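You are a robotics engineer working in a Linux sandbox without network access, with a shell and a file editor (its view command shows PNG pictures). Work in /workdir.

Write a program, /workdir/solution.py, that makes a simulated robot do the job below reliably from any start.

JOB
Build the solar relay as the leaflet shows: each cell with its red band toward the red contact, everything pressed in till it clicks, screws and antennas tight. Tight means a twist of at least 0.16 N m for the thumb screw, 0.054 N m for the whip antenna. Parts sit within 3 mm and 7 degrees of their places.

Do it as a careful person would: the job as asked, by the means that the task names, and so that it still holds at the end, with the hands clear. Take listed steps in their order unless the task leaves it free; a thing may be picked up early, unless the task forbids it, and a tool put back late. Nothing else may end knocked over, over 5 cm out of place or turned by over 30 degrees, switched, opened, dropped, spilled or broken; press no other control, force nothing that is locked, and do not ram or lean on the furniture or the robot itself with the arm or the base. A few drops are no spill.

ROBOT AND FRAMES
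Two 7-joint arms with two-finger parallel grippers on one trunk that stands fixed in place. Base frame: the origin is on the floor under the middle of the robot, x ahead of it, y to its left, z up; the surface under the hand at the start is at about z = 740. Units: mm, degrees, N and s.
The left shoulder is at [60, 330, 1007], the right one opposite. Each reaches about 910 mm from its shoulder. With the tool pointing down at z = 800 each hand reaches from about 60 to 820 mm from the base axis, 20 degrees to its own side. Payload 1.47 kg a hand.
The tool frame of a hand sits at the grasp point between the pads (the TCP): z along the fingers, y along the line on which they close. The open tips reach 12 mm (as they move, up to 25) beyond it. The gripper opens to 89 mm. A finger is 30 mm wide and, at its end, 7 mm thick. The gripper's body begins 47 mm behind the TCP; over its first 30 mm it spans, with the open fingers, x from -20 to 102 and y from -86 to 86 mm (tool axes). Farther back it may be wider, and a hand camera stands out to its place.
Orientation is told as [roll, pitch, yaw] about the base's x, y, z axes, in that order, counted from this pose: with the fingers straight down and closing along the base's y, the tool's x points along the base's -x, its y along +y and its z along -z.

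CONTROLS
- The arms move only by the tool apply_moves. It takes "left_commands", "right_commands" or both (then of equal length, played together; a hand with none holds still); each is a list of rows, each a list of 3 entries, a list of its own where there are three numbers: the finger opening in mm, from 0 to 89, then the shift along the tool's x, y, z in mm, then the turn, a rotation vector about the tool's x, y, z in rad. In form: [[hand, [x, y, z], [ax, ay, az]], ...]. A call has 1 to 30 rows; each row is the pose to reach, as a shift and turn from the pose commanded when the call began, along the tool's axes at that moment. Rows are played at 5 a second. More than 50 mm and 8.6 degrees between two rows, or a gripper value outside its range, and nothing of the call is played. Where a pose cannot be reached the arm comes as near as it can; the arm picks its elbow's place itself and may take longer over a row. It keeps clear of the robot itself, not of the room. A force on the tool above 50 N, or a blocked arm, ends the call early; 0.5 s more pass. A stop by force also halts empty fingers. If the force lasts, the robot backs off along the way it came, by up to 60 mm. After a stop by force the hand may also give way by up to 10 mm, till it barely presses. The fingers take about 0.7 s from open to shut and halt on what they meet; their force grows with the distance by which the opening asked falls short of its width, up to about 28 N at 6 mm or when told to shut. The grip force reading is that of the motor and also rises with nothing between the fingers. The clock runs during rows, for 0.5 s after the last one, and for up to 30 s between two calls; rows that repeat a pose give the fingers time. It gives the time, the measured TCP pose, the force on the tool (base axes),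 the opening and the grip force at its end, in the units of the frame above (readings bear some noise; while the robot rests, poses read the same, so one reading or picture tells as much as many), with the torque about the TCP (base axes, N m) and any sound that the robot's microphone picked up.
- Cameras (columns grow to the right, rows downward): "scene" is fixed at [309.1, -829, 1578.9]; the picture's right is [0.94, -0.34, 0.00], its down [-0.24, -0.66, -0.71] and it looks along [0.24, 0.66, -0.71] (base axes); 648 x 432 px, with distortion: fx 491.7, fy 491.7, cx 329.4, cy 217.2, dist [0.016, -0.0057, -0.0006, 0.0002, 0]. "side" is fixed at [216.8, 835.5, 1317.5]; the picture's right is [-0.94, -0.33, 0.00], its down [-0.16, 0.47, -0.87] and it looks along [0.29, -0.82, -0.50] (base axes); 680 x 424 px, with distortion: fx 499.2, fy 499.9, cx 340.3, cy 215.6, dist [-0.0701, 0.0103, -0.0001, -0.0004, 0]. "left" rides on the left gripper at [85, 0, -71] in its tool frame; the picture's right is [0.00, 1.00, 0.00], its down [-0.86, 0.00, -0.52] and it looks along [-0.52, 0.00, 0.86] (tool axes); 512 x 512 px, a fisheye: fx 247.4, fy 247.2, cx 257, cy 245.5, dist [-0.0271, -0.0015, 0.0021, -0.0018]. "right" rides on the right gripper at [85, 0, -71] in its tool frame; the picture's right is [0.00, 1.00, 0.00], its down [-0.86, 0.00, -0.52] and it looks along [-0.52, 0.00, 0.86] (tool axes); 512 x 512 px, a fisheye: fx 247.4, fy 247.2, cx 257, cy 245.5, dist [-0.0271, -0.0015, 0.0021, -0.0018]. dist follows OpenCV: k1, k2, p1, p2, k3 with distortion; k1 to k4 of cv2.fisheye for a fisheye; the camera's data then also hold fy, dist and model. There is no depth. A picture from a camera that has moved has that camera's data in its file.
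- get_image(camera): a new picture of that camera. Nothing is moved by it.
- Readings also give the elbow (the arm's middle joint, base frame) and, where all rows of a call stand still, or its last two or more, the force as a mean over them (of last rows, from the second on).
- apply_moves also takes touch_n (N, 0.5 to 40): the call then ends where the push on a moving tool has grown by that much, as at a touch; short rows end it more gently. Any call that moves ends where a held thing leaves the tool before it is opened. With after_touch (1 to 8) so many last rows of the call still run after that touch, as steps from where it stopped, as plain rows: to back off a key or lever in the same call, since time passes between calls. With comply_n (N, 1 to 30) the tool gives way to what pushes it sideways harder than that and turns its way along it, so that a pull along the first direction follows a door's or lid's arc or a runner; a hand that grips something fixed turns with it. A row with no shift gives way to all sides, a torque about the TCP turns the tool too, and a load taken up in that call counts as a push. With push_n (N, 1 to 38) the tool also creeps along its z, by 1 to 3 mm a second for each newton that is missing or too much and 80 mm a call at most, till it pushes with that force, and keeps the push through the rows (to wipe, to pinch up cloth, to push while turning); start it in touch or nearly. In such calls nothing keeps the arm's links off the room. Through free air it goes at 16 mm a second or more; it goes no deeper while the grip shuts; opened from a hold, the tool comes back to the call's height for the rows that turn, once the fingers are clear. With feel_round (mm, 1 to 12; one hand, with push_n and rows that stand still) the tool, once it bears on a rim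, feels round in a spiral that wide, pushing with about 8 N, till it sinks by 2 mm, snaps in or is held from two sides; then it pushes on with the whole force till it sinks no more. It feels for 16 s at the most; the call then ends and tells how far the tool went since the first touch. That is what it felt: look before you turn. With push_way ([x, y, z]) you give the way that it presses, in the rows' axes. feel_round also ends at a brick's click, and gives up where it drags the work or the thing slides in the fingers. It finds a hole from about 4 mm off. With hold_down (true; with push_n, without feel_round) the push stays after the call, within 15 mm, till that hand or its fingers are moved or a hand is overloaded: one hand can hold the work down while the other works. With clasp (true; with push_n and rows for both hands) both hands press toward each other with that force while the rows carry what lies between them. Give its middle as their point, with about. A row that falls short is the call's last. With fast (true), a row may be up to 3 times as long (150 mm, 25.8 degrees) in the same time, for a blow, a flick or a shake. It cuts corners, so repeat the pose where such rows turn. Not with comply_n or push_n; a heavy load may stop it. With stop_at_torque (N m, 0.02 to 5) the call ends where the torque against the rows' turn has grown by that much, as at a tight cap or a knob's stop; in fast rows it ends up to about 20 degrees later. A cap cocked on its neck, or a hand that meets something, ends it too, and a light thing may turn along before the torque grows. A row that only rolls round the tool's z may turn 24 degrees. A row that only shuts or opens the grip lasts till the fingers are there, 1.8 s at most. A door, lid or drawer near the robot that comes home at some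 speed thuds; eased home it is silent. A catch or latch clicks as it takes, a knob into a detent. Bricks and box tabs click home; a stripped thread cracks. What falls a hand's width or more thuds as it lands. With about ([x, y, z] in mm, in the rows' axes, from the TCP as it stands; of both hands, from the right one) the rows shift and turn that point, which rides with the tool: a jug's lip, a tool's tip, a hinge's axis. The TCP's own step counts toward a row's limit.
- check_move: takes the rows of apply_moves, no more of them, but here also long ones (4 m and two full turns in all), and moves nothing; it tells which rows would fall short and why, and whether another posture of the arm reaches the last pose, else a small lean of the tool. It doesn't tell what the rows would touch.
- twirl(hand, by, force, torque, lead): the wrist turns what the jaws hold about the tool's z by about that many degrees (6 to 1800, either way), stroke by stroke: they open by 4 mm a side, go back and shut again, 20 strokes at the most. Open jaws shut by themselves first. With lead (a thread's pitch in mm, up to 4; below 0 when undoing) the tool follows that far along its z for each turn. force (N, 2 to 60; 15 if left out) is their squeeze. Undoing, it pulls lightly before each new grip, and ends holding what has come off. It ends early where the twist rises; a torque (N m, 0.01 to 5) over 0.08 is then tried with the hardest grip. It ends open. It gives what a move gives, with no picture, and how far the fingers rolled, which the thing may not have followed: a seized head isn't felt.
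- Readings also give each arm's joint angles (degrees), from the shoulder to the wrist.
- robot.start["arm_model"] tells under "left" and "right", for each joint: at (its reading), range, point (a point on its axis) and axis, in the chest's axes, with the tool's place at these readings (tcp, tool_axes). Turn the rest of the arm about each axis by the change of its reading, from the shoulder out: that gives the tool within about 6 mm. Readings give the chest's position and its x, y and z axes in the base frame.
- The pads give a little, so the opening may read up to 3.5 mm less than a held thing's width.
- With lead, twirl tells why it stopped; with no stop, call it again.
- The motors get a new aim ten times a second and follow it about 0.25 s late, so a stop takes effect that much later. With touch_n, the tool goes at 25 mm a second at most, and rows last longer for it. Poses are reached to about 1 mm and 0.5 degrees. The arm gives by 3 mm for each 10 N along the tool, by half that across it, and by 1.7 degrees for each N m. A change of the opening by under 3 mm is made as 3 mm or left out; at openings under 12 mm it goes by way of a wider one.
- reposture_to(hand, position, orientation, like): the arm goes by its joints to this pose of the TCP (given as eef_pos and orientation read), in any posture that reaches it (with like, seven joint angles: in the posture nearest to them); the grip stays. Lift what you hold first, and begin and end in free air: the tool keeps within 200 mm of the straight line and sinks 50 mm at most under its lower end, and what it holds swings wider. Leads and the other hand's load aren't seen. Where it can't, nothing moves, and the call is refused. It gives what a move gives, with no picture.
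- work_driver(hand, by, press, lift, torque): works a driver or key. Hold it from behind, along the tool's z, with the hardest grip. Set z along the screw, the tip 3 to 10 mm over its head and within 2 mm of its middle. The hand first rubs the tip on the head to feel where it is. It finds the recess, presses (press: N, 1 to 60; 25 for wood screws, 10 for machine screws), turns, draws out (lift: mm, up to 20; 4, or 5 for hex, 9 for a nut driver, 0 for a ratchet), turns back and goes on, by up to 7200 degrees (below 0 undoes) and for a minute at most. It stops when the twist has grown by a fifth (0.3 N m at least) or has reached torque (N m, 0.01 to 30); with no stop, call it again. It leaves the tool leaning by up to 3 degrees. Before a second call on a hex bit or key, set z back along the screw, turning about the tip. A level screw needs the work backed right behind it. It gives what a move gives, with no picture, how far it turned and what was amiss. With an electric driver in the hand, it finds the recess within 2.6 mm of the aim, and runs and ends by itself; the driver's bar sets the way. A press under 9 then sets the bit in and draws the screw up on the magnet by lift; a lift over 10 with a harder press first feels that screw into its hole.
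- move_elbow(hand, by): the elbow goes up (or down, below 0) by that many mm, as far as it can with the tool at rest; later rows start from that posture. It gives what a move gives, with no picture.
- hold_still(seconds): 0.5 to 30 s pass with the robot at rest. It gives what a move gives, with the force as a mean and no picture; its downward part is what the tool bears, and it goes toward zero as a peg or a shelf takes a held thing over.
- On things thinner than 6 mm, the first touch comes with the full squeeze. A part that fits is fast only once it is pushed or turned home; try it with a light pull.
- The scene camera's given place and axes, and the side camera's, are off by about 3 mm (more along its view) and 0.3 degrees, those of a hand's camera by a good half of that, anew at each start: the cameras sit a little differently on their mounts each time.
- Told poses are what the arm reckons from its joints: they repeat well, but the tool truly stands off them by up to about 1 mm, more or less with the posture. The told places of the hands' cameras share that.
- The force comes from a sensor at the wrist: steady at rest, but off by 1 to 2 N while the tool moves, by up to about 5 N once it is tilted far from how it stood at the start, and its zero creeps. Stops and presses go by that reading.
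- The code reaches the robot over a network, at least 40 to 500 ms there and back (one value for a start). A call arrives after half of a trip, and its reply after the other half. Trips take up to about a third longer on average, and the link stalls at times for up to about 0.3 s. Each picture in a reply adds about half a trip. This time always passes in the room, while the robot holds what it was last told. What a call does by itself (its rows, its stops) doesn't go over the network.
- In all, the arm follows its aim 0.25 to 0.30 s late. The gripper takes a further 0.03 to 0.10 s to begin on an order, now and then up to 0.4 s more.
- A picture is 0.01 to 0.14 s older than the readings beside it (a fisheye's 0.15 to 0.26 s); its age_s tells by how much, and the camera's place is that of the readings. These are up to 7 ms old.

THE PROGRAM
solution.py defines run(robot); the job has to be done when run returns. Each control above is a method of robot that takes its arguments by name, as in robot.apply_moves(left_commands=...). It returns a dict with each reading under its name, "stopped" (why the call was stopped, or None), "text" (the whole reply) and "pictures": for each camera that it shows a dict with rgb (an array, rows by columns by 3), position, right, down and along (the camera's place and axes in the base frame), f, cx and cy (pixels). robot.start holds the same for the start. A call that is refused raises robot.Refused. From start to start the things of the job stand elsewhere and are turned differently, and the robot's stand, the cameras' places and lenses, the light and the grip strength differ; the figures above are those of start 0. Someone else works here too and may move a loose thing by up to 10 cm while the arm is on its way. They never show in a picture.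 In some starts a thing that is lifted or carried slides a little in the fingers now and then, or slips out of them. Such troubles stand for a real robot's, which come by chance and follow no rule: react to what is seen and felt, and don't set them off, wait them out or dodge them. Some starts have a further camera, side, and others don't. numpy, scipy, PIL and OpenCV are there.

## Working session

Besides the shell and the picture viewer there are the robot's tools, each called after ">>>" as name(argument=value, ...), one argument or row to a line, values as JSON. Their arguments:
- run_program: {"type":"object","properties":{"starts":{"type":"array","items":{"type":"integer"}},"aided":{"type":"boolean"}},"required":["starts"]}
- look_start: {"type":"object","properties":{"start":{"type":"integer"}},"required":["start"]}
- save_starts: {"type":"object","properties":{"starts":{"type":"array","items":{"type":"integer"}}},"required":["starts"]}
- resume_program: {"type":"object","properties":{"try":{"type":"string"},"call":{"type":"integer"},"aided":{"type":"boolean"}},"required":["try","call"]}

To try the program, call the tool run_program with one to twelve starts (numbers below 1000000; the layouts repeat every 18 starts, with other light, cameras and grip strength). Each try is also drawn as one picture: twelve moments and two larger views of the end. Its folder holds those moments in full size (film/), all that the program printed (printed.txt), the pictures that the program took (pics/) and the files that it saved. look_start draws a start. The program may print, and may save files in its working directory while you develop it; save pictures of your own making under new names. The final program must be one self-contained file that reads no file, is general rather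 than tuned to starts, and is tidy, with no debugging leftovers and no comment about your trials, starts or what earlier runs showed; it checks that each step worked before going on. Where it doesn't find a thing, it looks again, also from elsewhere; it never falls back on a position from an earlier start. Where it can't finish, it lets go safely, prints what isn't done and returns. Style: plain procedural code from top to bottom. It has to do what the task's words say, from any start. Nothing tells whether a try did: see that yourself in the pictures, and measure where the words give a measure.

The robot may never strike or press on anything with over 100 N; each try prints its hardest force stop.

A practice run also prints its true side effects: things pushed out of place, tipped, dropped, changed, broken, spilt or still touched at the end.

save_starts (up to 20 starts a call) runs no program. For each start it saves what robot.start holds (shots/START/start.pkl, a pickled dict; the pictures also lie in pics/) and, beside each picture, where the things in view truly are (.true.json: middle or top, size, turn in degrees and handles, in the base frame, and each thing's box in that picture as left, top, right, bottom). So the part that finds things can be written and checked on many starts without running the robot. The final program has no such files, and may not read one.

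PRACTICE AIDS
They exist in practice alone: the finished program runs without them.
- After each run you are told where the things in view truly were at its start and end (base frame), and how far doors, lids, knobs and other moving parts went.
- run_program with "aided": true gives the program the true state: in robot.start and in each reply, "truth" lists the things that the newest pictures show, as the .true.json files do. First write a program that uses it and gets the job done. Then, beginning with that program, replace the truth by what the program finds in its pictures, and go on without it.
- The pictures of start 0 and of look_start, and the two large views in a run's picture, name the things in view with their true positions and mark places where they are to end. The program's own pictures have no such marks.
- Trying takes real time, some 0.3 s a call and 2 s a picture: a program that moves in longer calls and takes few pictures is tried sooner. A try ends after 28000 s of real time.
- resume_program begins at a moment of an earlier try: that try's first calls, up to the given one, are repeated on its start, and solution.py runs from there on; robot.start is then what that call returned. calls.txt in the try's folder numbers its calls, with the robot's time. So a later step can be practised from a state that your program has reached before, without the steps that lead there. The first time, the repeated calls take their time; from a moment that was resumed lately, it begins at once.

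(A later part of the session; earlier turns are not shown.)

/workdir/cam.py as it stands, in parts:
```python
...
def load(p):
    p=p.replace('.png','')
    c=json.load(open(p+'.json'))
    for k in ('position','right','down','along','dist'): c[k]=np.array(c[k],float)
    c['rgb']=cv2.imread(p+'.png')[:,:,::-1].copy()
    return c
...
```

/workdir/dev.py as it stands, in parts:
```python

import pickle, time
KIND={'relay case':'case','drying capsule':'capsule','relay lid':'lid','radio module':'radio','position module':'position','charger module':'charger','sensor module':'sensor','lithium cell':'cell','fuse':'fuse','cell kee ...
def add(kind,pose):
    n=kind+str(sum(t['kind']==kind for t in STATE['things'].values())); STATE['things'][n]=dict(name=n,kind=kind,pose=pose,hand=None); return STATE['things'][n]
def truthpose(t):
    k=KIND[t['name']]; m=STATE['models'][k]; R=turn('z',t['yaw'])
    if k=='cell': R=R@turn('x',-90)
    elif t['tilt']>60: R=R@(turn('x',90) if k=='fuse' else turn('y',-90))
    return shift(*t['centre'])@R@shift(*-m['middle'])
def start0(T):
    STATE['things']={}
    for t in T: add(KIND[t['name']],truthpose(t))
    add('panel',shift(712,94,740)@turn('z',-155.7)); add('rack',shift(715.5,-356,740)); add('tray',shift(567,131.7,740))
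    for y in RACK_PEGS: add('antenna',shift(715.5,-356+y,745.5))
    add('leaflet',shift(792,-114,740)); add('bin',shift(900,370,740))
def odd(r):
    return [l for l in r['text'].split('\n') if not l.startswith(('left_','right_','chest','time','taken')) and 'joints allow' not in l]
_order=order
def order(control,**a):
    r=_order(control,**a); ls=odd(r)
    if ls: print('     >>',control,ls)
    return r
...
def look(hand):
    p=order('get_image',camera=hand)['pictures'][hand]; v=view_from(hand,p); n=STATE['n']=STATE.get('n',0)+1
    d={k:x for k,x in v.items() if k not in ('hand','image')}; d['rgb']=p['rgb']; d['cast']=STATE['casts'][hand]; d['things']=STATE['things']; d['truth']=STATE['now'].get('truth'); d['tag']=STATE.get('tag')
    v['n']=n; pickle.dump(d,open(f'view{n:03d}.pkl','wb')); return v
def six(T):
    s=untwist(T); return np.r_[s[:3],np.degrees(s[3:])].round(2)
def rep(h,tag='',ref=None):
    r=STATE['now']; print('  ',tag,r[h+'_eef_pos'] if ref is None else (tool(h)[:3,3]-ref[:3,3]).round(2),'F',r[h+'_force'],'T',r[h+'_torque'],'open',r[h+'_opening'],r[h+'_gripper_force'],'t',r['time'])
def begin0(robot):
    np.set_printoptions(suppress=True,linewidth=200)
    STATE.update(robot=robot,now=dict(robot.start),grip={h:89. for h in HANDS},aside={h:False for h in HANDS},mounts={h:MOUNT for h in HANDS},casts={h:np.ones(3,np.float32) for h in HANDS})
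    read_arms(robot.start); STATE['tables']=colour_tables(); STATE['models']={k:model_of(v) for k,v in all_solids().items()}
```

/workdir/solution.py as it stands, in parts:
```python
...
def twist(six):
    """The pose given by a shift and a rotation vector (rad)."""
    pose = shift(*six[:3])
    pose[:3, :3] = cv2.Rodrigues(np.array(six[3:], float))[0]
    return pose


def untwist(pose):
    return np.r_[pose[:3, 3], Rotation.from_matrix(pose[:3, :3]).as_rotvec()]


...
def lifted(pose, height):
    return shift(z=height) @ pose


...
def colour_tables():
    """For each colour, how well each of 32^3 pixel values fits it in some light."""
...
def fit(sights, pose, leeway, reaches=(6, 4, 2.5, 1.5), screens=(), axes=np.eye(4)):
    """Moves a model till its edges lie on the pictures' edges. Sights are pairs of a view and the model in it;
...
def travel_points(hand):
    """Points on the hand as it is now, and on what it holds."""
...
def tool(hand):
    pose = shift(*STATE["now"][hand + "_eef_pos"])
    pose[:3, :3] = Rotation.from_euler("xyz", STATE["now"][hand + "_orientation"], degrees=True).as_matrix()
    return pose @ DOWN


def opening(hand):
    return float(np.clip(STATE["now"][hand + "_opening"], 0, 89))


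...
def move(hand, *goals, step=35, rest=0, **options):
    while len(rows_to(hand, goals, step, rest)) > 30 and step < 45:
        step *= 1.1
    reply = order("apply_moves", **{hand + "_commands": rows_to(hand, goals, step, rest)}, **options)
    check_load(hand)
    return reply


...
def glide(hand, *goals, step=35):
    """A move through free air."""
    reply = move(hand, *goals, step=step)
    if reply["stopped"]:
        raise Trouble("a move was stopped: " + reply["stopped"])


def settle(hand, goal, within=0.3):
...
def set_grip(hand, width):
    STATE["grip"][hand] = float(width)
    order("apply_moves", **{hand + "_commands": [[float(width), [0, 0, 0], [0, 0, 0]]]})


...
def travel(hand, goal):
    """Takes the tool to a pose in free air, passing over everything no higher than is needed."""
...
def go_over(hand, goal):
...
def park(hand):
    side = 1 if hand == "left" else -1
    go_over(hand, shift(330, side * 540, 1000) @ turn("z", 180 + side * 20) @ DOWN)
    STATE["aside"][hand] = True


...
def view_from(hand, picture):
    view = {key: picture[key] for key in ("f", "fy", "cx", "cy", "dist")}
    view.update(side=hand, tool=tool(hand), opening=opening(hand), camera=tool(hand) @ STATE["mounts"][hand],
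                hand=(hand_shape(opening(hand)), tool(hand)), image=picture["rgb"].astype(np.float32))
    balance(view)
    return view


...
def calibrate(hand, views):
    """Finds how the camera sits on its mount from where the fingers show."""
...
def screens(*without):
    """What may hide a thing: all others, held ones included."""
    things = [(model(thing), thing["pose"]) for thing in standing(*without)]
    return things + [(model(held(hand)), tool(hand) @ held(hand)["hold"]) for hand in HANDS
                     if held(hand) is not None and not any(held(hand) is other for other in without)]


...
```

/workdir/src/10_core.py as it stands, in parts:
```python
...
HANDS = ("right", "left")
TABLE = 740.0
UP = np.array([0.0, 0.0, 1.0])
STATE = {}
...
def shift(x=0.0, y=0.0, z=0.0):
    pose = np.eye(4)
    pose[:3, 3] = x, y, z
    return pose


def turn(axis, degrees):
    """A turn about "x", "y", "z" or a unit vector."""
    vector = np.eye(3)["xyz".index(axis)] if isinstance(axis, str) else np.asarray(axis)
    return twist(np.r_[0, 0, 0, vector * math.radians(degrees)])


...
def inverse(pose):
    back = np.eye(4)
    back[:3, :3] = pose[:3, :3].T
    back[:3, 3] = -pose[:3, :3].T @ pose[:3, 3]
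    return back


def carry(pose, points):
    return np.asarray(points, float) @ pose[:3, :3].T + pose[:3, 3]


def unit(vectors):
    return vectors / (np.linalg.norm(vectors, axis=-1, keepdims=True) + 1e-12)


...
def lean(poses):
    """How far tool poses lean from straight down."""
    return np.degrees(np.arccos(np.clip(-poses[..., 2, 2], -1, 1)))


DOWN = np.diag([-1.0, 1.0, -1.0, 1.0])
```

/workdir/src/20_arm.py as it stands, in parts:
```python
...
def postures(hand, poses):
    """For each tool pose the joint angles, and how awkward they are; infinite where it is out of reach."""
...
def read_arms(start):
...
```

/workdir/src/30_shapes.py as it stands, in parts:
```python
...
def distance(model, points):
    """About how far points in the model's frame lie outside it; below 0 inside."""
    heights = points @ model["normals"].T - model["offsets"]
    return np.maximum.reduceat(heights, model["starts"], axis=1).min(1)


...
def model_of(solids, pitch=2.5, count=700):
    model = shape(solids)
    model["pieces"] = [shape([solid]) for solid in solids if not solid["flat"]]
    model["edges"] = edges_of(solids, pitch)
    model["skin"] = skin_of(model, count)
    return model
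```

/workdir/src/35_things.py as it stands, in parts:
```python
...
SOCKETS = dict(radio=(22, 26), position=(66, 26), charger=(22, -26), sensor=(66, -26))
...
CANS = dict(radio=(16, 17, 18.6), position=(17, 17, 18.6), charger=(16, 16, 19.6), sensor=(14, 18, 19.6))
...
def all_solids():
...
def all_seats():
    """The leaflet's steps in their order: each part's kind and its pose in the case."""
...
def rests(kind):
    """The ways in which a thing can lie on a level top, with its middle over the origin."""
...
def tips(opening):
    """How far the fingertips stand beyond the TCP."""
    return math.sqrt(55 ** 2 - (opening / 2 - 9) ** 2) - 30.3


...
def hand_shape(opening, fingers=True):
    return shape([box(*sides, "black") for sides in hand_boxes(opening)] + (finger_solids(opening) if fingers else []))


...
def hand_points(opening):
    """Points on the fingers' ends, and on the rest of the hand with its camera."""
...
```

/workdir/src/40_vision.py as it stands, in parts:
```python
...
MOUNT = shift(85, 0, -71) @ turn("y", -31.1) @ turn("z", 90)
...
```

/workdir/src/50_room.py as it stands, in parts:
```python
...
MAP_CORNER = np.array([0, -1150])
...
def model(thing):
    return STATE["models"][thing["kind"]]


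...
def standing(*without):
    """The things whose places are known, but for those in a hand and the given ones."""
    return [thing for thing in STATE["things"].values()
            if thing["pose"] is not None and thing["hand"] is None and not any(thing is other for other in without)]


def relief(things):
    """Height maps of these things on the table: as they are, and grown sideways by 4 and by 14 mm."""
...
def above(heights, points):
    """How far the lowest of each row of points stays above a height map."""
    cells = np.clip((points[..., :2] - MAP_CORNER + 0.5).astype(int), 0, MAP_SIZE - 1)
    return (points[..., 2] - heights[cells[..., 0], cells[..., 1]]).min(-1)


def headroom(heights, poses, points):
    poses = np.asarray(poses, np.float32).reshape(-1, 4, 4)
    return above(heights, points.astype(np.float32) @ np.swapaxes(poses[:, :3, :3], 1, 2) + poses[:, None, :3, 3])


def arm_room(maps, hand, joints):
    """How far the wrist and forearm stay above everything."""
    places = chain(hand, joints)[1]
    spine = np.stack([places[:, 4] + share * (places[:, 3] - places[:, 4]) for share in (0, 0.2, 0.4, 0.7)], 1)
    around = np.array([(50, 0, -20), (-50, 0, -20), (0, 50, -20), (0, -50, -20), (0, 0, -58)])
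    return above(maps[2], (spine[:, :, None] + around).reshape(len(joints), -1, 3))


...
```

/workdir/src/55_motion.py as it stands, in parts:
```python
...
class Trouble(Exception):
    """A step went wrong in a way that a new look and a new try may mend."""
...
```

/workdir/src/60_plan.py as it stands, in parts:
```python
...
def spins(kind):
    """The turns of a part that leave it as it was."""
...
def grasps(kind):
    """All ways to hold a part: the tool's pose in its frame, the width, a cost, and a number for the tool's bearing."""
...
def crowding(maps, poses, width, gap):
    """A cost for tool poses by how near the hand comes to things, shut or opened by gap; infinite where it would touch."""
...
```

```bash
cd /workdir && cat > t2.py <<'E'
from off import *
import json
exec(open('dev.py').read())
STATE['models']={k:model_of(v) for k,v in all_solids().items()}
g=grasps('fuse'); print(len(g['cost']))
rest=shift(450,0,740)@rests('fuse')[0]
maps=relief([])
ok=np.zeros(len(g['cost']),bool)
for sp in spins('fuse'):
  for w in (19,):
    m=g['width']==w; T=rest@sp@g['pose'][m]; ok[m]|=np.isfinite(crowding(maps,T,w,6))&(lean(T)<80)
print(ok.sum())
STATE['things']={}; C=shift(500,0,740); add('case',C); maps=relief(standing())
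for r in (0,2,3,4,5,6):
  out=[]
  for sp in spins('fuse'):
    T=C@shift(-49,-48,10.8+r)@sp@g['pose'][ok]; c=crowding(maps,T,19,6)+g['cost'][ok]
    for i in np.argsort(c)[:3]:
        if np.isfinite(c[i]): out.append((c[i].round(1),lean(T[i]).round(),carry(inverse(g['pose'][ok][i]),[0,0,14]).round(1),T[i][:3,0].round(2)))
  print(r,out)
for s in range(18):
    T=json.load(open(f'shots/{s}/pics/000_scene.true.json'))['things']
    print(s,[(t['name'][-5:],t['centre'],t['yaw']) for t in T if t['name'] in('relay case','fuse')])
E
python t2.py
```

```text
7412
76
0 []
2 []
3 []
4 []
5 []
6 []
0 [(' case', [579.0, -105.0, 758.0], -91.0), ('fuse', [686.0, -97.0, 743.0], -105.0)]
1 [(' case', [429.0, -157.0, 758.0], 22.0), ('fuse', [589.0, -245.0, 743.0], 134.0)]
2 [(' case', [627.0, -243.0, 758.0], 89.0), ('fuse', [544.0, -44.0, 749.0], 16.0)]
3 [(' case', [448.0, -171.0, 758.0], 84.0), ('fuse', [434.0, -10.0, 743.0], -180.0)]
4 [(' case', [479.0, -176.0, 758.0], -42.0), ('fuse', [639.0, 251.0, 743.0], -13.0)]
5 [(' case', [567.0, -179.0, 758.0], -85.0), ('fuse', [408.0, -109.0, 743.0], 54.0)]
6 [(' case', [608.0, -204.0, 758.0], -88.0), ('fuse', [386.0, -142.0, 743.0], -179.0)]
7 [(' case', [603.0, -202.0, 758.0], -97.0), ('fuse', [702.0, 160.0, 743.0], -96.0)]
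8 [(' case', [660.0, -274.0, 758.0], -178.0), ('fuse', [434.0, -148.0, 749.0], 74.0)]
9 [(' case', [504.0, -182.0, 758.0], 179.0), ('fuse', [436.0, -79.0, 743.0], -81.0)]
10 [(' case', [476.0, -280.0, 758.0], -160.0), ('fuse', [666.0, 78.0, 743.0], -21.0)]
11 [(' case', [532.0, -164.0, 758.0], -8.0), ('fuse', [723.0, 102.0, 743.0], 60.0)]
12 [(' case', [558.0, -170.0, 758.0], -173.0), ('fuse', [490.0, 300.0, 743.0], -57.0)]
13 [(' case', [613.0, -164.0, 758.0], 92.0), ('fuse', [570.0, 296.0, 743.0], 72.0)]
14 [(' case', [516.0, -215.0, 758.0], 169.0), ('fuse', [693.0, 209.0, 743.0], -173.0)]
15 [(' case', [582.0, -165.0, 758.0], -90.0), ('fuse', [618.0, 324.0, 743.0], 14.0)]
16 [(' case', [458.0, -69.0, 758.0], 168.0), ('fuse', [691.0, -217.0, 743.0], -31.0)]
17 [(' case', [625.0, -308.0, 758.0], 175.0), ('fuse', [421.0, -39.0, 743.0], 135.0)]
```

```bash
cd /workdir && cat > src/60_plan.py <<'E'


# ---------------------------------------------------------------- choosing grasps

ACROSS_X = turn("z", 90)
PAD_SPOTS = list(itertools.product((0, -7, 7), (-1, 1, 2.5, 4, 5.5, 8, 11, 15)))
EDGE_SPOTS = list(itertools.product((0, -9, 9, -13, 13), (2, 2.5, 4, 8)))


def module_pinches(kind):
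    length, width = CANS[kind][:2]
    return [(shift(0, 1.5, 14.5) @ ACROSS_X, length, (width / 2, 4), 0), (shift(0, 1.5, 14.5), width, (length / 2, 4), 0.3),
            (shift(0, 0, 8.8) @ ACROSS_X, 28, (15, 0), 2.5), (shift(0, 0, 8.8), 32, (13, 0), 2.5)]


def pinches(kind):
    """Where a part may be pinched: a frame whose y is the closing line, the width, the half sizes of the patch, a cost."""
    if kind in SOCKETS:
        return module_pinches(kind)
    return dict(
        cell=[(np.eye(4), 18, (0, 13), 0)],
        fuse=[(shift(z=17) @ ACROSS_X, 19, (2.5, 2.5), 0), (shift(z=17), 6, (9, 2.5), 0.5),
              (shift(z=10) @ ACROSS_X, 19, (2.5, 2.5), 0)],
        capsule=[(shift(z=22), 16, (0, 7), 0)],
        keeper=[(shift(z=7), 13, (13, 4), 0), (shift(z=6) @ turn("x", 90), 12, (13, 5), 1),
                (shift(z=7) @ ACROSS_X, 62, (6, 4), 3)],
        lid=[(shift(z=41), 18, (11, 8), 0), (shift(z=41) @ ACROSS_X, 24, (8, 8), 0.5)],
        screw=[(shift(z=46), 23, (0, 5), 0), (shift(z=22), 5, (0, 13), 0.5)],
        panel=[(shift(z=14), 56, (13, 2.5), 0)],
        vent=[(shift(z=11.5), 18, (0, 4.5), 0)],
        antenna=[(shift(z=78), 9.5, (0, 14), 0), (shift(z=48), 10, (0, 14), 1.5), (shift(z=18), 13, (0, 11), 2)])[kind]


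@functools.cache
def spins(kind):
    """The turns of a part that leave it as it was."""
    count = dict(cell=24, capsule=24, screw=24, vent=24, antenna=24, fuse=2, keeper=2, panel=2).get(kind, 1)
    turns = [turn("z", 360 * k / count) for k in range(count)]
    if kind == "capsule":
        turns += [spin @ shift(z=30) @ turn("x", 180) for spin in turns]
    return np.array(turns)


@functools.cache
def grasps(kind):
    """All ways to hold a part: the tool's pose in its frame, the width, a cost, and a number for the tool's bearing."""
    part = STATE["models"][kind]
    found = dict(pose=[], width=[], cost=[], bearing=[])
    bearings = itertools.product(pinches(kind), range(0, 360, 10), (0, 180) if len(spins(kind)) == 1 else (0,))
    for bearing, ((frame, width, (length, height), cost), pitch, flip) in enumerate(bearings):
        patch = np.array([(x, 0, z) for x in np.linspace(-length, length, 5) for z in np.linspace(-height, height, 7)])
        fingers, palm = hand_points(round(width + 2))[0][::2], hand_shape(width + 2, fingers=False)
        for offset, depth in EDGE_SPOTS if kind == "fuse" else PAD_SPOTS:
            local = turn("y", pitch) @ turn("z", flip) @ DOWN @ shift(offset, 0, depth - tips(width))
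            on_pad, pose = carry(inverse(local), patch), frame @ local
            share = ((np.abs(on_pad[:, 0]) < 14.8) & (on_pad[:, 2] < tips(width) - 1.2)).mean()
            if (share > 0.3 and distance(part, carry(pose, fingers)).min() > 0.7
                    and distance(palm, carry(inverse(pose), part["corners"])).min() > 2):
                worth = cost + 4 * (1 - share) ** 2 + 0.1 * abs(offset) + 0.02 * depth
                for key, value in zip(found, (pose, width, worth, bearing)):
                    found[key].append(value)
    return {key: np.array(values) for key, values in found.items()}


def crowding(maps, poses, width, gap):
    """A cost for tool poses by how near the hand comes to things, shut or opened by gap; infinite where it would touch."""
    fingers, body = hand_points(round(width + gap))
    fingers = np.r_[fingers, hand_points(round(width))[0]]
    costs = np.full(len(poses), np.inf)
    free = np.flatnonzero(headroom(maps[0], poses, fingers[::9]) > 0.9)
    free = free[headroom(maps[0], poses[free], fingers) > 0.9]
    free = free[headroom(maps[2], poses[free], body) > 4]
    costs[free] = sum(cost * (headroom(heights, poses[free], fingers[::3]) < 0.9)
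                      for heights, cost in ((maps[1], 1.0), (maps[2], 0.3)))
    return costs


def approaches(hand, kind, poses, maps, chosen, gap=6, per_degree=0.025, roll=45):
    """For the chosen grasps and each of these poses of the part: what it costs to have the hand there."""
    table = {key: values[chosen] for key, values in grasps(kind).items()}
    tools = (np.asarray(poses)[None] @ table["pose"][:, None]).astype(np.float32)
    wrists = tools[..., :3, 3] - 260 * tools[..., :3, 2] - STATE["arms"][hand]["point"][0]
    possible = ((lean(tools) < 76) & (np.abs(tools[..., 2, 1]) < math.sin(math.radians(roll)))
                & (np.linalg.norm(wrists, axis=-1) < 745))
    costs = np.where(possible, per_degree * lean(tools), np.inf)
    for width in np.unique(table["width"]):
        these = possible & (table["width"] == width)[:, None]
        costs[these] += crowding(maps, tools[these], width, gap)
    rows, columns = np.nonzero(np.isfinite(costs))
    if len(rows):
        _, first, back = np.unique(table["bearing"][rows] * len(poses) + columns, return_index=True, return_inverse=True)
        joints, awkward = postures(hand, tools[rows[first], columns[first]].astype(float))
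        awkward[arm_room(maps, hand, joints) < 15] = np.inf
        costs[rows, columns] += awkward[back]
    return costs


def best_approaches(hand, kind, pose, maps, **options):
    """For every grasp: the least cost of holding a part at this pose, and the spin of the part that gives it."""
    costs = approaches(hand, kind, pose @ spins(kind), maps, slice(None), **options)
    return grasps(kind)["cost"] + costs.min(1), spins(kind)[costs.argmin(1)]


def best_picks(hand, thing, maps):
    """For every grasp: the cost of picking the part up so, its spin, and how much wider the fingers come down."""
    wide, wide_spins = best_approaches(hand, thing["kind"], thing["pose"], maps, gap=12)
    narrow, narrow_spins = best_approaches(hand, thing["kind"], thing["pose"], maps, gap=6)
    tight = narrow + 1.5 < wide
    return (np.minimum(wide, narrow + 1.5) + 0.3 * STATE["aside"][hand],
            np.where(tight[:, None, None], narrow_spins, wide_spins), np.where(tight, 6, 12))


def finger_block(poses, widths):
    """One box round both fingers for each tool pose: its middle, axes and half sizes."""
    ends = np.array([tips(width) for width in widths])
    halves = np.c_[np.full(len(widths), 16), widths / 2 + 18, np.full(len(widths), 35)]
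    return poses[:, :3, 3] + (ends - 35)[:, None] * poses[:, :3, 2], poses[:, :3, :3], halves


def sharing(givers, giver_widths, takers, taker_widths):
    """For each pair of tool poses on one part: a cost for both hands holding it at once."""
    one, one_axes, one_halves = finger_block(givers, giver_widths)
    other, other_axes, other_halves = finger_block(takers, taker_widths)
    turns, offsets = np.einsum("nji,mjk->nmik", one_axes, other_axes), other[None] - one[:, None]
    gaps = np.maximum(
        np.abs(np.einsum("nji,nmj->nmi", one_axes, offsets)) - one_halves[:, None]
        - np.einsum("nmik,mk->nmi", np.abs(turns), other_halves),
        np.abs(np.einsum("mji,nmj->nmi", other_axes, offsets)) - other_halves[None]
        - np.einsum("nmik,ni->nmk", np.abs(turns), one_halves)).max(2)
    cameras = np.linalg.norm((takers @ MOUNT)[None, :, :3, 3] - (givers @ MOUNT)[:, None, :3, 3], axis=2)
    fine = (gaps > 1.2) & (cameras > 120) & (turns[..., 2, 2] < 0.1) & (turns[..., 2, 2] > -0.8)
    return np.where(fine, 2 / np.maximum(gaps, 1) - turns[..., 2, 2], np.inf)


def grip_of(hand, kind, index, spin, gap=12):
    """A grasp to be made: the part's pose is first turned by spin, then the tool stands at pose in it."""
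    return dict(hand=hand, pose=grasps(kind)["pose"][index], width=grasps(kind)["width"][index], spin=spin, gap=gap)


def endings(kind, goal, maps):
    """For each hand and grasp: the cost of getting the part to the goal once it is held so, the spin that it has
    there, and the other hand's grasp if it is passed on first."""
    table = grasps(kind)
    places = {hand: best_approaches(hand, kind, goal, maps, per_degree=0.08, roll=12) for hand in HANDS}
    quarters = spins(kind)[::max(1, len(spins(kind)) // 24 * 6 // (2 if kind == "capsule" else 1))]
    ways = {}
    for hand, other in (HANDS, HANDS[::-1]):
        costs, turned = places[hand][0] - table["cost"], places[hand][1].copy()
        takers = [None] * len(costs)
        offers = [(index, spin) for index in np.argsort(places[other][0])[:40] for spin in quarters
                  if np.isfinite(places[other][0][index])]
        if offers:
            chosen = [index for index, _ in offers]
            passed = 3 + places[other][0][chosen] + sharing(
                table["pose"], table["width"], np.array([spin @ table["pose"][index] for index, spin in offers]),
                table["width"][chosen])
            for giver in np.flatnonzero(passed.min(1) < costs):
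                index, spin = offers[passed[giver].argmin()]
                costs[giver], turned[giver] = passed[giver].min(), places[other][1][index]
                takers[giver] = grip_of(other, kind, index, spin)
        ways[hand] = dict(costs=costs, turned=turned, takers=takers)
    return ways


def free_spots(maps, radius):
    """A few places on the table with room around them, in easy reach of both hands."""
    room = cv2.distanceTransform((maps[0] < TABLE + 1).astype(np.uint8), cv2.DIST_L2, 3)
    grid = np.array(list(itertools.product(range(360, 660, 15), range(-560, 300, 15))))
    free = room[tuple((grid - MAP_CORNER).T)] - radius
    worth = np.where(free > 20, np.minimum(free, 90) - 0.12 * np.hypot(*(grid - (440, -40)).T), -np.inf)
    spots = []
    while len(spots) < 5 and np.isfinite(worth.max()):
        spots.append(grid[worth.argmax()])
        worth[np.hypot(*(grid - spots[-1]).T) < 110] = -np.inf
    return spots


def plan_stopover(thing, goal, maps, picks, ways):
    """Ways to set a part down so that it can be taken to the goal from there, or is nearer to that."""
    kind = thing["kind"]
    table, turns = grasps(kind), spins(kind)
    stops = np.array([shift(x, y, TABLE) @ turn("z", yaw) @ rest for x, y in free_spots(maps, model(thing)["radius"])
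                      for rest in rests(kind) for yaw in range(0, 360, 30 if len(turns) < 24 or abs(rest[2, 2]) < 0.9 else 360)])
    if not len(stops):
        return []
    spun = (stops[:, None] @ turns).reshape(-1, 4, 4)

    def by_stop(hand, costs, **options):
        ranked = np.argsort(costs)[:np.isfinite(costs).sum()]
        chosen = ranked[np.sort(np.unique(table["bearing"][ranked] * 100 + (table["cost"][ranked] // 0.7), return_index=True)[1])][:80]
        totals = costs[chosen, None] + approaches(hand, kind, spun, maps, chosen, roll=8, **options)
        return chosen, totals.reshape(len(chosen), len(stops), len(turns))

    upright = (stops[:, None] @ turns)[..., 2, :3] @ goal[2, :3]
    onward = 30 + np.degrees(np.arccos(np.clip(upright.max(1), -1, 1))) / 4
    for hand in HANDS:
        totals = by_stop(hand, table["cost"] + ways[hand]["costs"], gap=12)[1]
        onward = np.minimum(onward, totals.min((0, 2), initial=np.inf))
    plans = []
    for hand in HANDS:
        costs, pick_spins, gaps = picks[hand]
        chosen, totals = by_stop(hand, costs)
        totals = totals + onward[:, None] + 3
        if np.isfinite(totals).any():
            row, stop, spin = np.unravel_index(totals.argmin(), totals.shape)
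            index = chosen[row]
            plans.append(dict(cost=totals.min(), first=grip_of(hand, kind, index, pick_spins[index], gaps[index]),
                              stop=stops[stop] @ turns[spin]))
    return plans


def plan_carry(thing, goal):
    """The best way to take a part from where it lies towards the goal. A plan has a first grasp, and either a stop
    on the table or the spin at the goal and perhaps a second grasp."""
    kind, maps = thing["kind"], relief(standing(thing))
    picks = {hand: best_picks(hand, thing, maps) for hand in HANDS}
    ways, plans = endings(kind, goal, maps), []
    for hand in HANDS:
        costs, pick_spins, gaps = picks[hand]
        totals = costs + ways[hand]["costs"]
        best = totals.argmin()
        if np.isfinite(totals[best]):
            plans.append(dict(cost=totals[best], first=grip_of(hand, kind, best, pick_spins[best], gaps[best]),
                              second=ways[hand]["takers"][best], turned=ways[hand]["turned"][best]))
    if not plans:
        plans = plan_stopover(thing, goal, maps, picks, ways)
    if not plans:
        raise Trouble(f"no hand can get at the {thing['name']}")
    return min(plans, key=lambda plan: plan["cost"])


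def meeting(thing, grip):
    """A pose of a held part, low over the table, at which the other hand can take it so."""
    maps, giver = relief(standing()), thing["hand"]
    tools = {giver: inverse(thing["hold"]), grip["hand"]: grip["pose"]}
    left, right = tools["left"][:3, 2], tools["right"][:3, 2]
    own = np.eye(4)
    own[:3, 1], own[:3, 2] = unit(right - left), -unit(right + left)
    own[:3, 0], own[:3, 3] = np.cross(own[:3, 1], own[:3, 2]), model(thing)["middle"]
    places = list(itertools.product((400, 460, 520), (-80, 0, 80), (70, 110, 160, 220), (-30, 0, 30), (0, -25)))
    poses = np.array([shift(x, y, TABLE + z) @ turn("z", yaw) @ turn("y", tilt) @ inverse(own) for x, y, z, yaw, tilt in places])
    costs = np.array([z / 60 + abs(yaw) / 60 + abs(y) / 300 for _, y, z, yaw, _ in places])
    costs += (above(maps[2], poses[:, None, :3, 3] * [1, 1, 0] + (TABLE + 1) * UP) < 0)
    for hand, pose in tools.items():
        for back in (0, 60):
            joints, awkward = postures(hand, poses @ pose @ shift(z=-back))
            room = np.minimum(headroom(maps[2], poses @ pose @ shift(z=-back), np.concatenate(hand_points(40))),
                              arm_room(maps, hand, joints))
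            costs += np.where(room > 22, awkward, np.inf)
    if np.isinf(costs.min()):
        raise Trouble("the hands find no place to meet")
    return poses[costs.argmin()]
E
cat > t.py <<'E'
from off import *
import json
exec(open('dev.py').read())
r=pickle.load(open('shots/0/start.pkl','rb')); read_arms(r); STATE['now']=r; STATE['aside']={h:False for h in HANDS}
t=time.time(); STATE['models']={k:model_of(v) for k,v in all_solids().items()}; print(time.time()-t)
start0(r and json.load(open('shots/0/pics/000_scene.true.json'))['things'])
add('cell',shift(568,369,749)@turn('x',90))
C=STATE['things']['case0']['pose']; used={}
def show(g,P): return f"{g['hand']} w{g['width']} gap{g['gap']} lean {lean(P@g['pose']).round()} tip {carry(g['pose'],[0,0,tips(g['width'])]).round(1)} x {g['pose'][:3,0].round(1)}"
for kind,seat in all_seats():
    th=STATE['things'][kind+str(used.get(kind,0))]; used[kind]=used.get(kind,0)+1
    for k in range(3):
        t=time.time()
        try: p=plan_carry(th,C@seat)
        except Trouble as x: print(x,th['pose'].round(2)); break
        print(th['name'],len(grasps(kind)['cost']),round(time.time()-t,1),'cost',p['cost'].round(1),show(p['first'],th['pose']@p['first']['spin']))
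        if 'stop' in p: print('    stop',p['stop'][:3,3].round()); th['pose']=p['stop']; continue
        if p['second']:
            print('    second',show(p['second'],C@seat@p['turned']))
            th.update(hand=p['first']['hand'],hold=inverse(p['first']['pose'])@p['second']['spin']); t=time.time(); M=meeting(th,p['second']); th['hand']=None
            print('    meet',M[:3,3].round(),(M@p['second']['pose'])[:3,2].round(2),round(time.time()-t,1))
        break
    th['pose']=C@seat
E
python t.py
```

```text
2.5094449520111084
radio0 3371 1.6 cost 0.3 left w16 gap12 lean 0.0 tip [ 0.   1.5 10.5] x [-0. -1.  0.]
position0 3468 1.3 cost 0.5 right w17 gap12 lean 0.0 tip [ 0.   1.5 10.5] x [0. 1. 0.]
charger0 3374 1.3 cost 0.4 left w16 gap12 lean 0.0 tip [ 0.   1.5 10.5] x [0. 1. 0.]
sensor0 3465 1.9 cost 0.5 left w14 gap12 lean 0.0 tip [ 0.   1.5 10.5] x [-0. -1.  0.]
fuse0 2108 0.8 cost 8.4 right w19 gap12 lean 0.0 tip [-0. -2. -3.] x [-0. -0.  1.]
    second left w19 gap12 lean 10.0 tip [ 0.   0.3 15. ] x [-0.  -1.  -0.2]
    meet [400.  -6. 802.] [ 0.   -0.77 -0.64] 0.4
no hand can get at the cell0 [[-9.60e-01  0.00e+00  2.90e-01  5.68e+02]
 [-2.90e-01 -0.00e+00 -9.60e-01  3.69e+02]
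 [ 0.00e+00 -1.00e+00  0.00e+00  7.49e+02]
 [ 0.00e+00  0.00e+00  0.00e+00  1.00e+00]]
cell1 444 0.3 cost 1.3 left w18 gap12 lean 0.0 tip [-2.5  0.  -0. ] x [-0.  0.  1.]
capsule0 707 2.0 cost 2.5 right w16 gap12 lean 10.0 tip [-7.6  0.  19.3] x [-1.   0.   0.2]
capsule1 707 2.7 cost 1.1 left w16 gap12 lean 0.0 tip [ 0.   0.  19.5] x [-1.  0.  0.]
keeper0 1696 1.2 cost 0.4 right w13 gap12 lean 0.0 tip [0.  0.  1.5] x [-1.  0.  0.]
keeper1 1696 0.4 cost 0.4 left w13 gap12 lean 0.0 tip [0.  0.  1.5] x [-1.  0.  0.]
lid0 594 0.9 cost 0.2 right w18 gap12 lean 0.0 tip [ 0.  0. 33.] x [-1.  0.  0.]
screw0 1085 0.9 cost 5.6 right w5 gap12 lean 10.0 tip [-3.7  0.  15.5] x [0.2 0.  1. ]
    second left w23 gap12 lean 0.0 tip [ 0.  0. 42.] x [-1.  0.  0.]
    meet [400. -20. 793.] [ 0.   -0.77 -0.64] 0.3
screw1 1085 0.7 cost 5.7 right w5 gap12 lean 0.0 tip [-2.5  0.  22. ] x [-0.  0.  1.]
    second left w23 gap12 lean 10.0 tip [ 0.4  0.  43.5] x [-1.   0.  -0.2]
    meet [400. -17. 790.] [ 0.   -0.77 -0.64] 0.7
panel0 594 0.5 cost 0.1 left w56 gap12 lean 0.0 tip [ 0.  0. 10.] x [-1.  0.  0.]
vent0 750 0.7 cost 2.2 right w18 gap12 lean 10.0 tip [-5.9  0.   4.9] x [-1.   0.  -0.2]
antenna0 1646 2.9 cost 0.3 right w9.5 gap12 lean 0.0 tip [ 0.  0. 67.] x [-1.  0.  0.]
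antenna1 1646 2.5 cost 0.3 right w9.5 gap12 lean 0.0 tip [ 0.  0. 67.] x [-1.  0.  0.]
```

```bash
cd /workdir && python - <<'E'
s=open('src/60_plan.py').read()
s=s.replace('''spins(kind)[::max(1, len(spins(kind)) // 24 * 6 // (2 if kind == "capsule" else 1))]''','''spins(kind)[::6 if len(spins(kind)) > 2 else 1]''')
open('src/60_plan.py','w').write(s)
s=open('dev.py').read()
s=s.replace('''    r=_order(control,**a); ls=odd(r)''','''    STATE['calls']=STATE.get('calls',0)+1; r=_order(control,**a); ls=odd(r)''')
s+='''
def checkpoint(tag):
    d={k:v for k,v in STATE.items() if k not in ('robot','now','models','tables')}; d['now']={k:v for k,v in STATE['now'].items() if k not in('pictures',)}
    pickle.dump(d,open(f'check_{STATE.get("calls",0):04d}_{tag}.pkl','wb'))
def restore(robot):
    import base64,zlib
    np.set_printoptions(suppress=True,linewidth=200)
    STATE.update(pickle.loads(zlib.decompress(base64.b64decode(RESUME)))); STATE['robot']=robot; STATE['now']={**STATE['now'],**robot.start}
    STATE['tables']=colour_tables(); STATE['models']={k:model_of(v) for k,v in all_solids().items()}
'''
s=s.replace("import pickle, time\n","import pickle, time\nRESUME=None\n")
open('dev.py','w').write(s)
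E
cat > build.sh <<'E'
#!/bin/bash
# ./build.sh            final program;   [R=runs/X/check_N.pkl] ./build.sh ex.py   with dev helpers and an experiment
cd /workdir
if [ -z "$1" ]; then cat src/*.py > solution.py; else cat src/*.py dev.py "$@" > solution.py; fi
if [ -n "$R" ]; then python -c "import base64,zlib;print('RESUME='+repr(base64.b64encode(zlib.compress(open('$R','rb').read()))))" >> solution.py; fi
python -m py_compile solution.py && wc -l solution.py
E
cat > ex.py <<'E'
def press(hand,newtons,way=-UP,rows=3,**options):
    return move(hand,tool(hand),rest=rows,push_n=newtons,push_way=(tool(hand)[:3,:3].T@way).tolist(),**options)
def along(pose,way,length): return shift(*(length*way))@pose
def close_on(thing,grip,pose,way,feel=False):
    hand=grip['hand']; T=pose@grip['pose']
    glide(hand,along(T,way,-16),step=15); settle(hand,along(T,way,-16)); move(hand,T,step=4,touch_n=4); rep(hand,'down',T)
    if feel:
        press(hand,2,way,2); rep(hand,'felt',T); glide(hand,along(tool(hand),way,-.5),step=2); rep(hand,'back',T)
    set_grip(hand,0); rep(hand,'shut',T)
    d=untwist(inverse(tool(hand))@T)*[1,0,1,0,1,0]
    thing.update(hand=hand,width=grip['width'],hold=twist(d)@inverse(grip['pose']))
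def fetch(thing,grip):
    hand=grip['hand']; set_grip(hand,grip['width']+grip['gap']); thing['pose']=thing['pose']@grip['spin']
    hover=lifted(thing['pose']@grip['pose'],40)
    back=-hover[:3,0]*[1,1,0]
    for over in (shift(*unit(back)*70+25*UP)@hover,shift(*(hover[:3,1]*60+30*UP))@hover,shift(*(-hover[:3,1]*60+30*UP))@hover,lifted(hover,30)):
        if np.isfinite(postures(hand,[over])[1][0]) and headroom(relief(standing())[2],over,travel_points(hand))[0]>5: break
    travel(hand,over); vs=[look(hand)]; glide(hand,hover); vs.append(look(hand))
    pose,sup=fit([(v,model(thing)) for v in vs],thing['pose'],[4,4,1.5,1,1,8],(10,6,4,2.5,1.5),screens(thing))
    print('   found',vs[0]['n'],six(inverse(thing['pose'])@pose),round(sup,2)); thing['pose']=pose
    close_on(thing,grip,pose,-UP,thing['kind']=='fuse')
    move(hand,lifted(tool(hand),25),step=12); rep(hand,'up')
def inhand(thing,v):
    hand=thing['hand']; P,sup=fit([(v,model(thing))],tool(hand)@thing['hold'],[2,.3,1,.3,3,.3],(6,4,2.5,1.5),axes=tool(hand))
    H=inverse(tool(hand))@P; c=shift(*carry(thing['hold'],model(thing)['middle']))
    print('   inhand',v['n'],six(inverse(c)@H@inverse(thing['hold'])@c),round(sup,2)); return H
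def hand_over(thing,grip):
    giver,taker=thing['hand'],grip['hand']; thing['hold']=thing['hold']@grip['spin']; width=thing['width']
    M=meeting(thing,grip); travel(giver,M@inverse(thing['hold'])); inhand(thing,look(giver))
    set_grip(taker,grip['width']+grip['gap']); STATE['aside'][taker]=False
    P=tool(giver)@thing['hold']; T=P@grip['pose']
    go_over(taker,T@shift(-30,0,-60)); vs=[look(taker)]; glide(taker,T@shift(0,0,-25),step=20); vs.append(look(taker))
    Q,sup=fit([(v,model(thing)) for v in vs],P,[3,3,3,2,2,2],(10,6,4,2.5,1.5),[(hand_shape(opening(giver)),tool(giver))])
    print('   pass',vs[0]['n'],six(inverse(P)@Q),round(sup,2))
    close_on(thing,grip,Q,T[:3,2]); rep(giver,'giver')
    set_grip(giver,width+12); rep(taker,'taker'); glide(giver,tool(giver)@shift(z=-60),step=20); inhand(thing,look(taker)); park(giver)
def put(thing,stop):
    hand=thing['hand']; T=stop@inverse(thing['hold'])
    travel(hand,lifted(T,25)); inhand(thing,look(hand)); glide(hand,lifted(T,5),step=12); move(hand,lifted(T,-3),step=1.5,touch_n=2); rep(hand,'put',T)
    thing.update(hand=None,pose=stop); set_grip(hand,thing['width']+8); move(hand,lifted(tool(hand),35),step=15)
ENTRY=dict(fuse=8,cell=15,capsule=12,keeper=7,lid=6,screw=41,panel=12,vent=7,antenna=7)
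STOP='lid0'
def run(robot):
    if RESUME: restore(robot)
    else:
      begin0(robot); start0(robot.start['truth']); STATE['done']=0
      for h in HANDS:
        vs=[view_from(h,robot.start['pictures'][h])]; set_grip(h,25); vs.append(look(h)); print(h,calibrate(h,vs),six(STATE['mounts'][h]@inverse(MOUNT)),STATE['mounts'][h][:3,3])
    used={}; case=STATE['things']['case0']
    for number,(kind,seat) in enumerate(all_seats()):
      thing=STATE['things'][kind+str(used.get(kind,0))]; used[kind]=used.get(kind,0)+1; STATE['tag']=thing['name']
      if number<STATE['done']: continue
      STATE['done']=number; checkpoint(thing['name'])
      if thing['name']==STOP: break
      for attempt in range(3):
       try:
        if thing['pose'] is None:
            print('lost',thing['last'][:3,3]); c=[t for t in order('get_image',camera='scene')['truth'] if KIND[t['name']]==kind]; print(c)
            thing['pose']=truthpose(min(c,key=lambda t:np.linalg.norm(t['centre']-thing['last'][:3,3])))
        plan=plan_carry(thing,case['pose']@seat); g=plan['first']
        print(thing['name'],g['hand'],plan['cost'].round(1),'lean',lean(thing['pose']@g['spin']@g['pose']).round(),'t',STATE['now']['time']); fetch(thing,g)
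        if 'stop' in plan: put(thing,plan['stop']); continue
        if plan['second']: hand_over(thing,plan['second'])
        hand=thing['hand']
        e=ENTRY.get(kind,7.5); goal=lambda: case['pose']@seat@plan['turned']@inverse(thing['hold'])
        def find_case(vs):
          if STATE['things']['lid0'].get('on'):
            lid=STATE['things']['lid0']; P,sup=fit([(v,model(lid)) for v in vs],lid['pose'],[4,4,1.5,.3,.3,2],screens=screens(lid,case)); lid['pose']=P; P=P@shift(z=-20)
          else: P,sup=fit([(v,model(case)) for v in vs],case['pose'],[4,4,1.5,.3,.3,2],screens=screens(case))
          print('   case',vs[-1]['n'],six(inverse(case['pose'])@P),round(sup,2),P[:3,3].round(1)); case['pose']=P
        travel(hand,lifted(goal(),e+40)); v=look(hand); find_case([v]); H=inhand(thing,v)
        if kind in ('screw','antenna'): thing['hold']=H
        T=goal(); glide(hand,lifted(T,e+4),step=12); settle(hand,lifted(T,e+4)); find_case([v,look(hand)]); T=goal(); settle(hand,lifted(T,e+3),.2); rep(hand,'over',T)
        if kind not in ('screw','antenna','vent'):
          for f in (3,8,14,20,26,32,38):
            r=press(hand,f,rows=4); rep(hand,f'push {f}',T)
            if 'heard' in r['text']: break
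        else:
            press(hand,3,rows=6); rep(hand,'push 3',T); press(hand,8,rows=4); rep(hand,'push 8',T)
            if kind=='vent':
                for f in (14,20,26,32):
                    r=press(hand,f,rows=4); rep(hand,f'push {f}',T)
                    if 'heard' in r['text']: break
        look(hand)
        thing.update(hand=None,pose=case['pose']@seat,on=True)
        if kind in ('screw','antenna'):
            checkpoint(thing['name']+'_in')
            for n in range(3):
                j=STATE['now'][hand+'_joint angles']; r=order('twirl',hand=hand,by=720,lead=1,force=25,torque=.2 if kind=='screw' else .07); rep(hand,'twirl',T); print(j,r[hand+'_joint angles'])
                if r['stopped'] or 'twist' in r['text']: break
        set_grip(hand,thing['width']+6); rep(hand,'open',T); move(hand,lifted(tool(hand),35),step=15); look(hand)
        break
       except Trouble as x: print('TROUBLE',x)
    for h in HANDS: park(h)
E
./build.sh ex.py
```

```text
1287 solution.py
```

>>> run_program(
  starts=[0],
  aided=true,
)

```text
start 0: the program ran to its end; ended at 674 s after 407 calls; force stops 1, the hardest at 50 N; side effects: none; picture: runs/009_start0/film.png
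truly, at the start (base frame, mm): relay case middle [579.0, -105.0, 758.0], turned -91.0 degrees; drying capsule middle [726.0, -4.0, 755.0], turned -20.0 degrees; drying capsule middle [370.0, 59.0, 755.0], turned 119.0 degrees; relay lid middle [442.0, -395.0, 765.0], turned -138.0 degrees; radio module middle [448.0, -226.0, 749.0], turned 101.0 degrees; position module middle [466.0, -105.0, 749.0], turned 38.0 degrees; charger module middle [771.0, 250.0, 750.0], turned -180.0 degrees; sensor module middle [556.0, 55.0, 756.0], turned 149.0 degrees; lithium cell middle [568.0, 369.0, 749.0], turned -163.0 degrees; lithium cell middle [341.0, 111.0, 749.0], turned 117.0 degrees; fuse middle [686.0, -97.0, 743.0], turned -105.0 degrees; cell keeper middle [352.0, 258.0, 746.0], turned 80.0 degrees; cell keeper middle [690.0, 188.0, 746.0], turned -140.0 degrees; thumb screw middle [765.0, -518.0, 751.0], turned -166.0 degrees; thumb screw middle [699.0, -191.0, 751.0], turned -37.0 degrees; vent cap middle [758.0, -137.0, 749.0], turned -108.0 degrees
truly, at the end (base frame, mm): relay case middle [580.0, -101.0, 758.0], turned -91.0 degrees; drying capsule middle [625.0, -91.0, 759.0], turned 114.0 degrees; drying capsule middle [537.0, -90.0, 759.0], turned -135.0 degrees; relay lid middle [442.0, -395.0, 765.0], turned -138.0 degrees; radio module middle [606.0, -124.0, 758.0], turned -91.0 degrees; position module middle [606.0, -168.0, 758.0], turned -91.0 degrees; charger module middle [554.0, -123.0, 758.0], turned -90.0 degrees; sensor module middle [567.0, -229.0, 752.0], turned -136.0 degrees; lithium cell middle [581.0, -33.0, 757.0], turned -92.0 degrees; lithium cell middle [581.0, -71.0, 757.0], turned -90.0 degrees; fuse middle [547.0, -51.0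, 754.0], turned -116.0 degrees; cell keeper middle [603.0, -53.0, 773.0], turned 89.0 degrees; cell keeper middle [559.0, -52.0, 773.0], turned -91.0 degrees; thumb screw middle [765.0, -518.0, 751.0], turned -166.0 degrees; thumb screw middle [699.0, -191.0, 751.0], turned -37.0 degrees; vent cap middle [758.0, -137.0, 749.0], turned -108.0 degrees
31.8
     >> apply_moves ['stops so far: 1, the hardest at 50 N']
   shut [-0.34  0.05 -0.03] F [0.2, -0.7, -0.1] T [0.13, 0.02, 0.0] open 12.7 28.0 t 633.2
     >> apply_moves ['stops so far: 1, the hardest at 50 N']
   up [689.5, 188.0, 791.6] F [0.3, -0.6, -0.8] T [0.1, 0.04, -0.01] open 12.7 27.9 t 634.8
     >> reposture_to ['stops so far: 1, the hardest at 50 N']
     >> apply_moves ['stops so far: 1, the hardest at 50 N']
   case 69 [-0.42  0.98  0.18 -0.06  0.1  -0.03] 0.48 [ 580.4 -101.   740.4]
   inhand 69 [ 0.36 -0.06 -0.5  -0.01 -0.68 -0.03] 0.47
     >> apply_moves ['stops so far: 1, the hardest at 50 N']
     >> apply_moves ['stops so far: 1, the hardest at 50 N']
     >> apply_moves ['stops so far: 1, the hardest at 50 N']
     >> apply_moves ['stops so far: 1, the hardest at 50 N']
   case 70 [ 0.06 -0.16 -0.1  -0.08  0.01  0.04] 0.44 [ 580.2 -101.1  740.3]
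     >> apply_moves ['stops so far: 1, the hardest at 50 N']
     >> apply_moves ['stops so far: 1, the hardest at 50 N']
     >> apply_moves ['stops so far: 1, the hardest at 50 N']
   over [0.75 0.24 9.59] F [0.3, -0.6, -0.5] T [0.1, 0.05, 0.0] open 12.7 28.0 t 650.0
     >> apply_moves ['stops so far: 1, the hardest at 50 N']
   push 3 [0.25 0.24 2.59] F [0.3, -0.4, -0.5] T [0.07, 0.05, 0.0] open 12.7 27.9 t 652.1
     >> apply_moves ['stops so far: 1, the hardest at 50 N']
   push 8 [ 0.35 -0.36 -2.11] F [-4.5, 2.8, 9.1] T [0.2, 0.14, 0.02] open 12.7 27.4 t 654.0
     >> apply_moves ['stops so far: 1, the hardest at 50 N']
   push 14 [ 0.35 -0.26 -2.11] F [-7.1, 3.8, 13.8] T [0.21, 0.18, 0.04] open 12.7 28.0 t 656.0
     >> apply_moves ['stops so far: 1, the hardest at 50 N']
   push 20 [ 0.35 -0.26 -2.21] F [-10.5, 6.3, 20.2] T [0.28, 0.24, 0.05] open 12.7 27.9 t 658.1
     >> apply_moves ['stops so far: 1, the hardest at 50 N']
   push 26 [ 0.35 -0.36 -2.31] F [-13.5, 8.8, 26.5] T [0.35, 0.34, 0.07] open 12.7 28.0 t 660.0
     >> apply_moves ['heard: snap', 'stops so far: 1, the hardest at 50 N']
   push 32 [ 0.25 -0.46 -2.91] F [-16.0, 12.0, 31.7] T [0.31, 0.44, 0.01] open 12.7 28.0 t 662.0
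     >> apply_moves ['stops so far: 1, the hardest at 50 N']
   open [ 0.25 -0.36 -3.01] F [0.1, -0.6, -0.4] T [0.09, 0.02, 0.0] open 18.3 0.1 t 665.1
     >> apply_moves ['stops so far: 1, the hardest at 50 N']
     >> apply_moves ['stops so far: 1, the hardest at 50 N']
     >> apply_moves ['stops so far: 1, the hardest at 50 N']
     >> reposture_to ['stops so far: 1, the hardest at 50 N']
```

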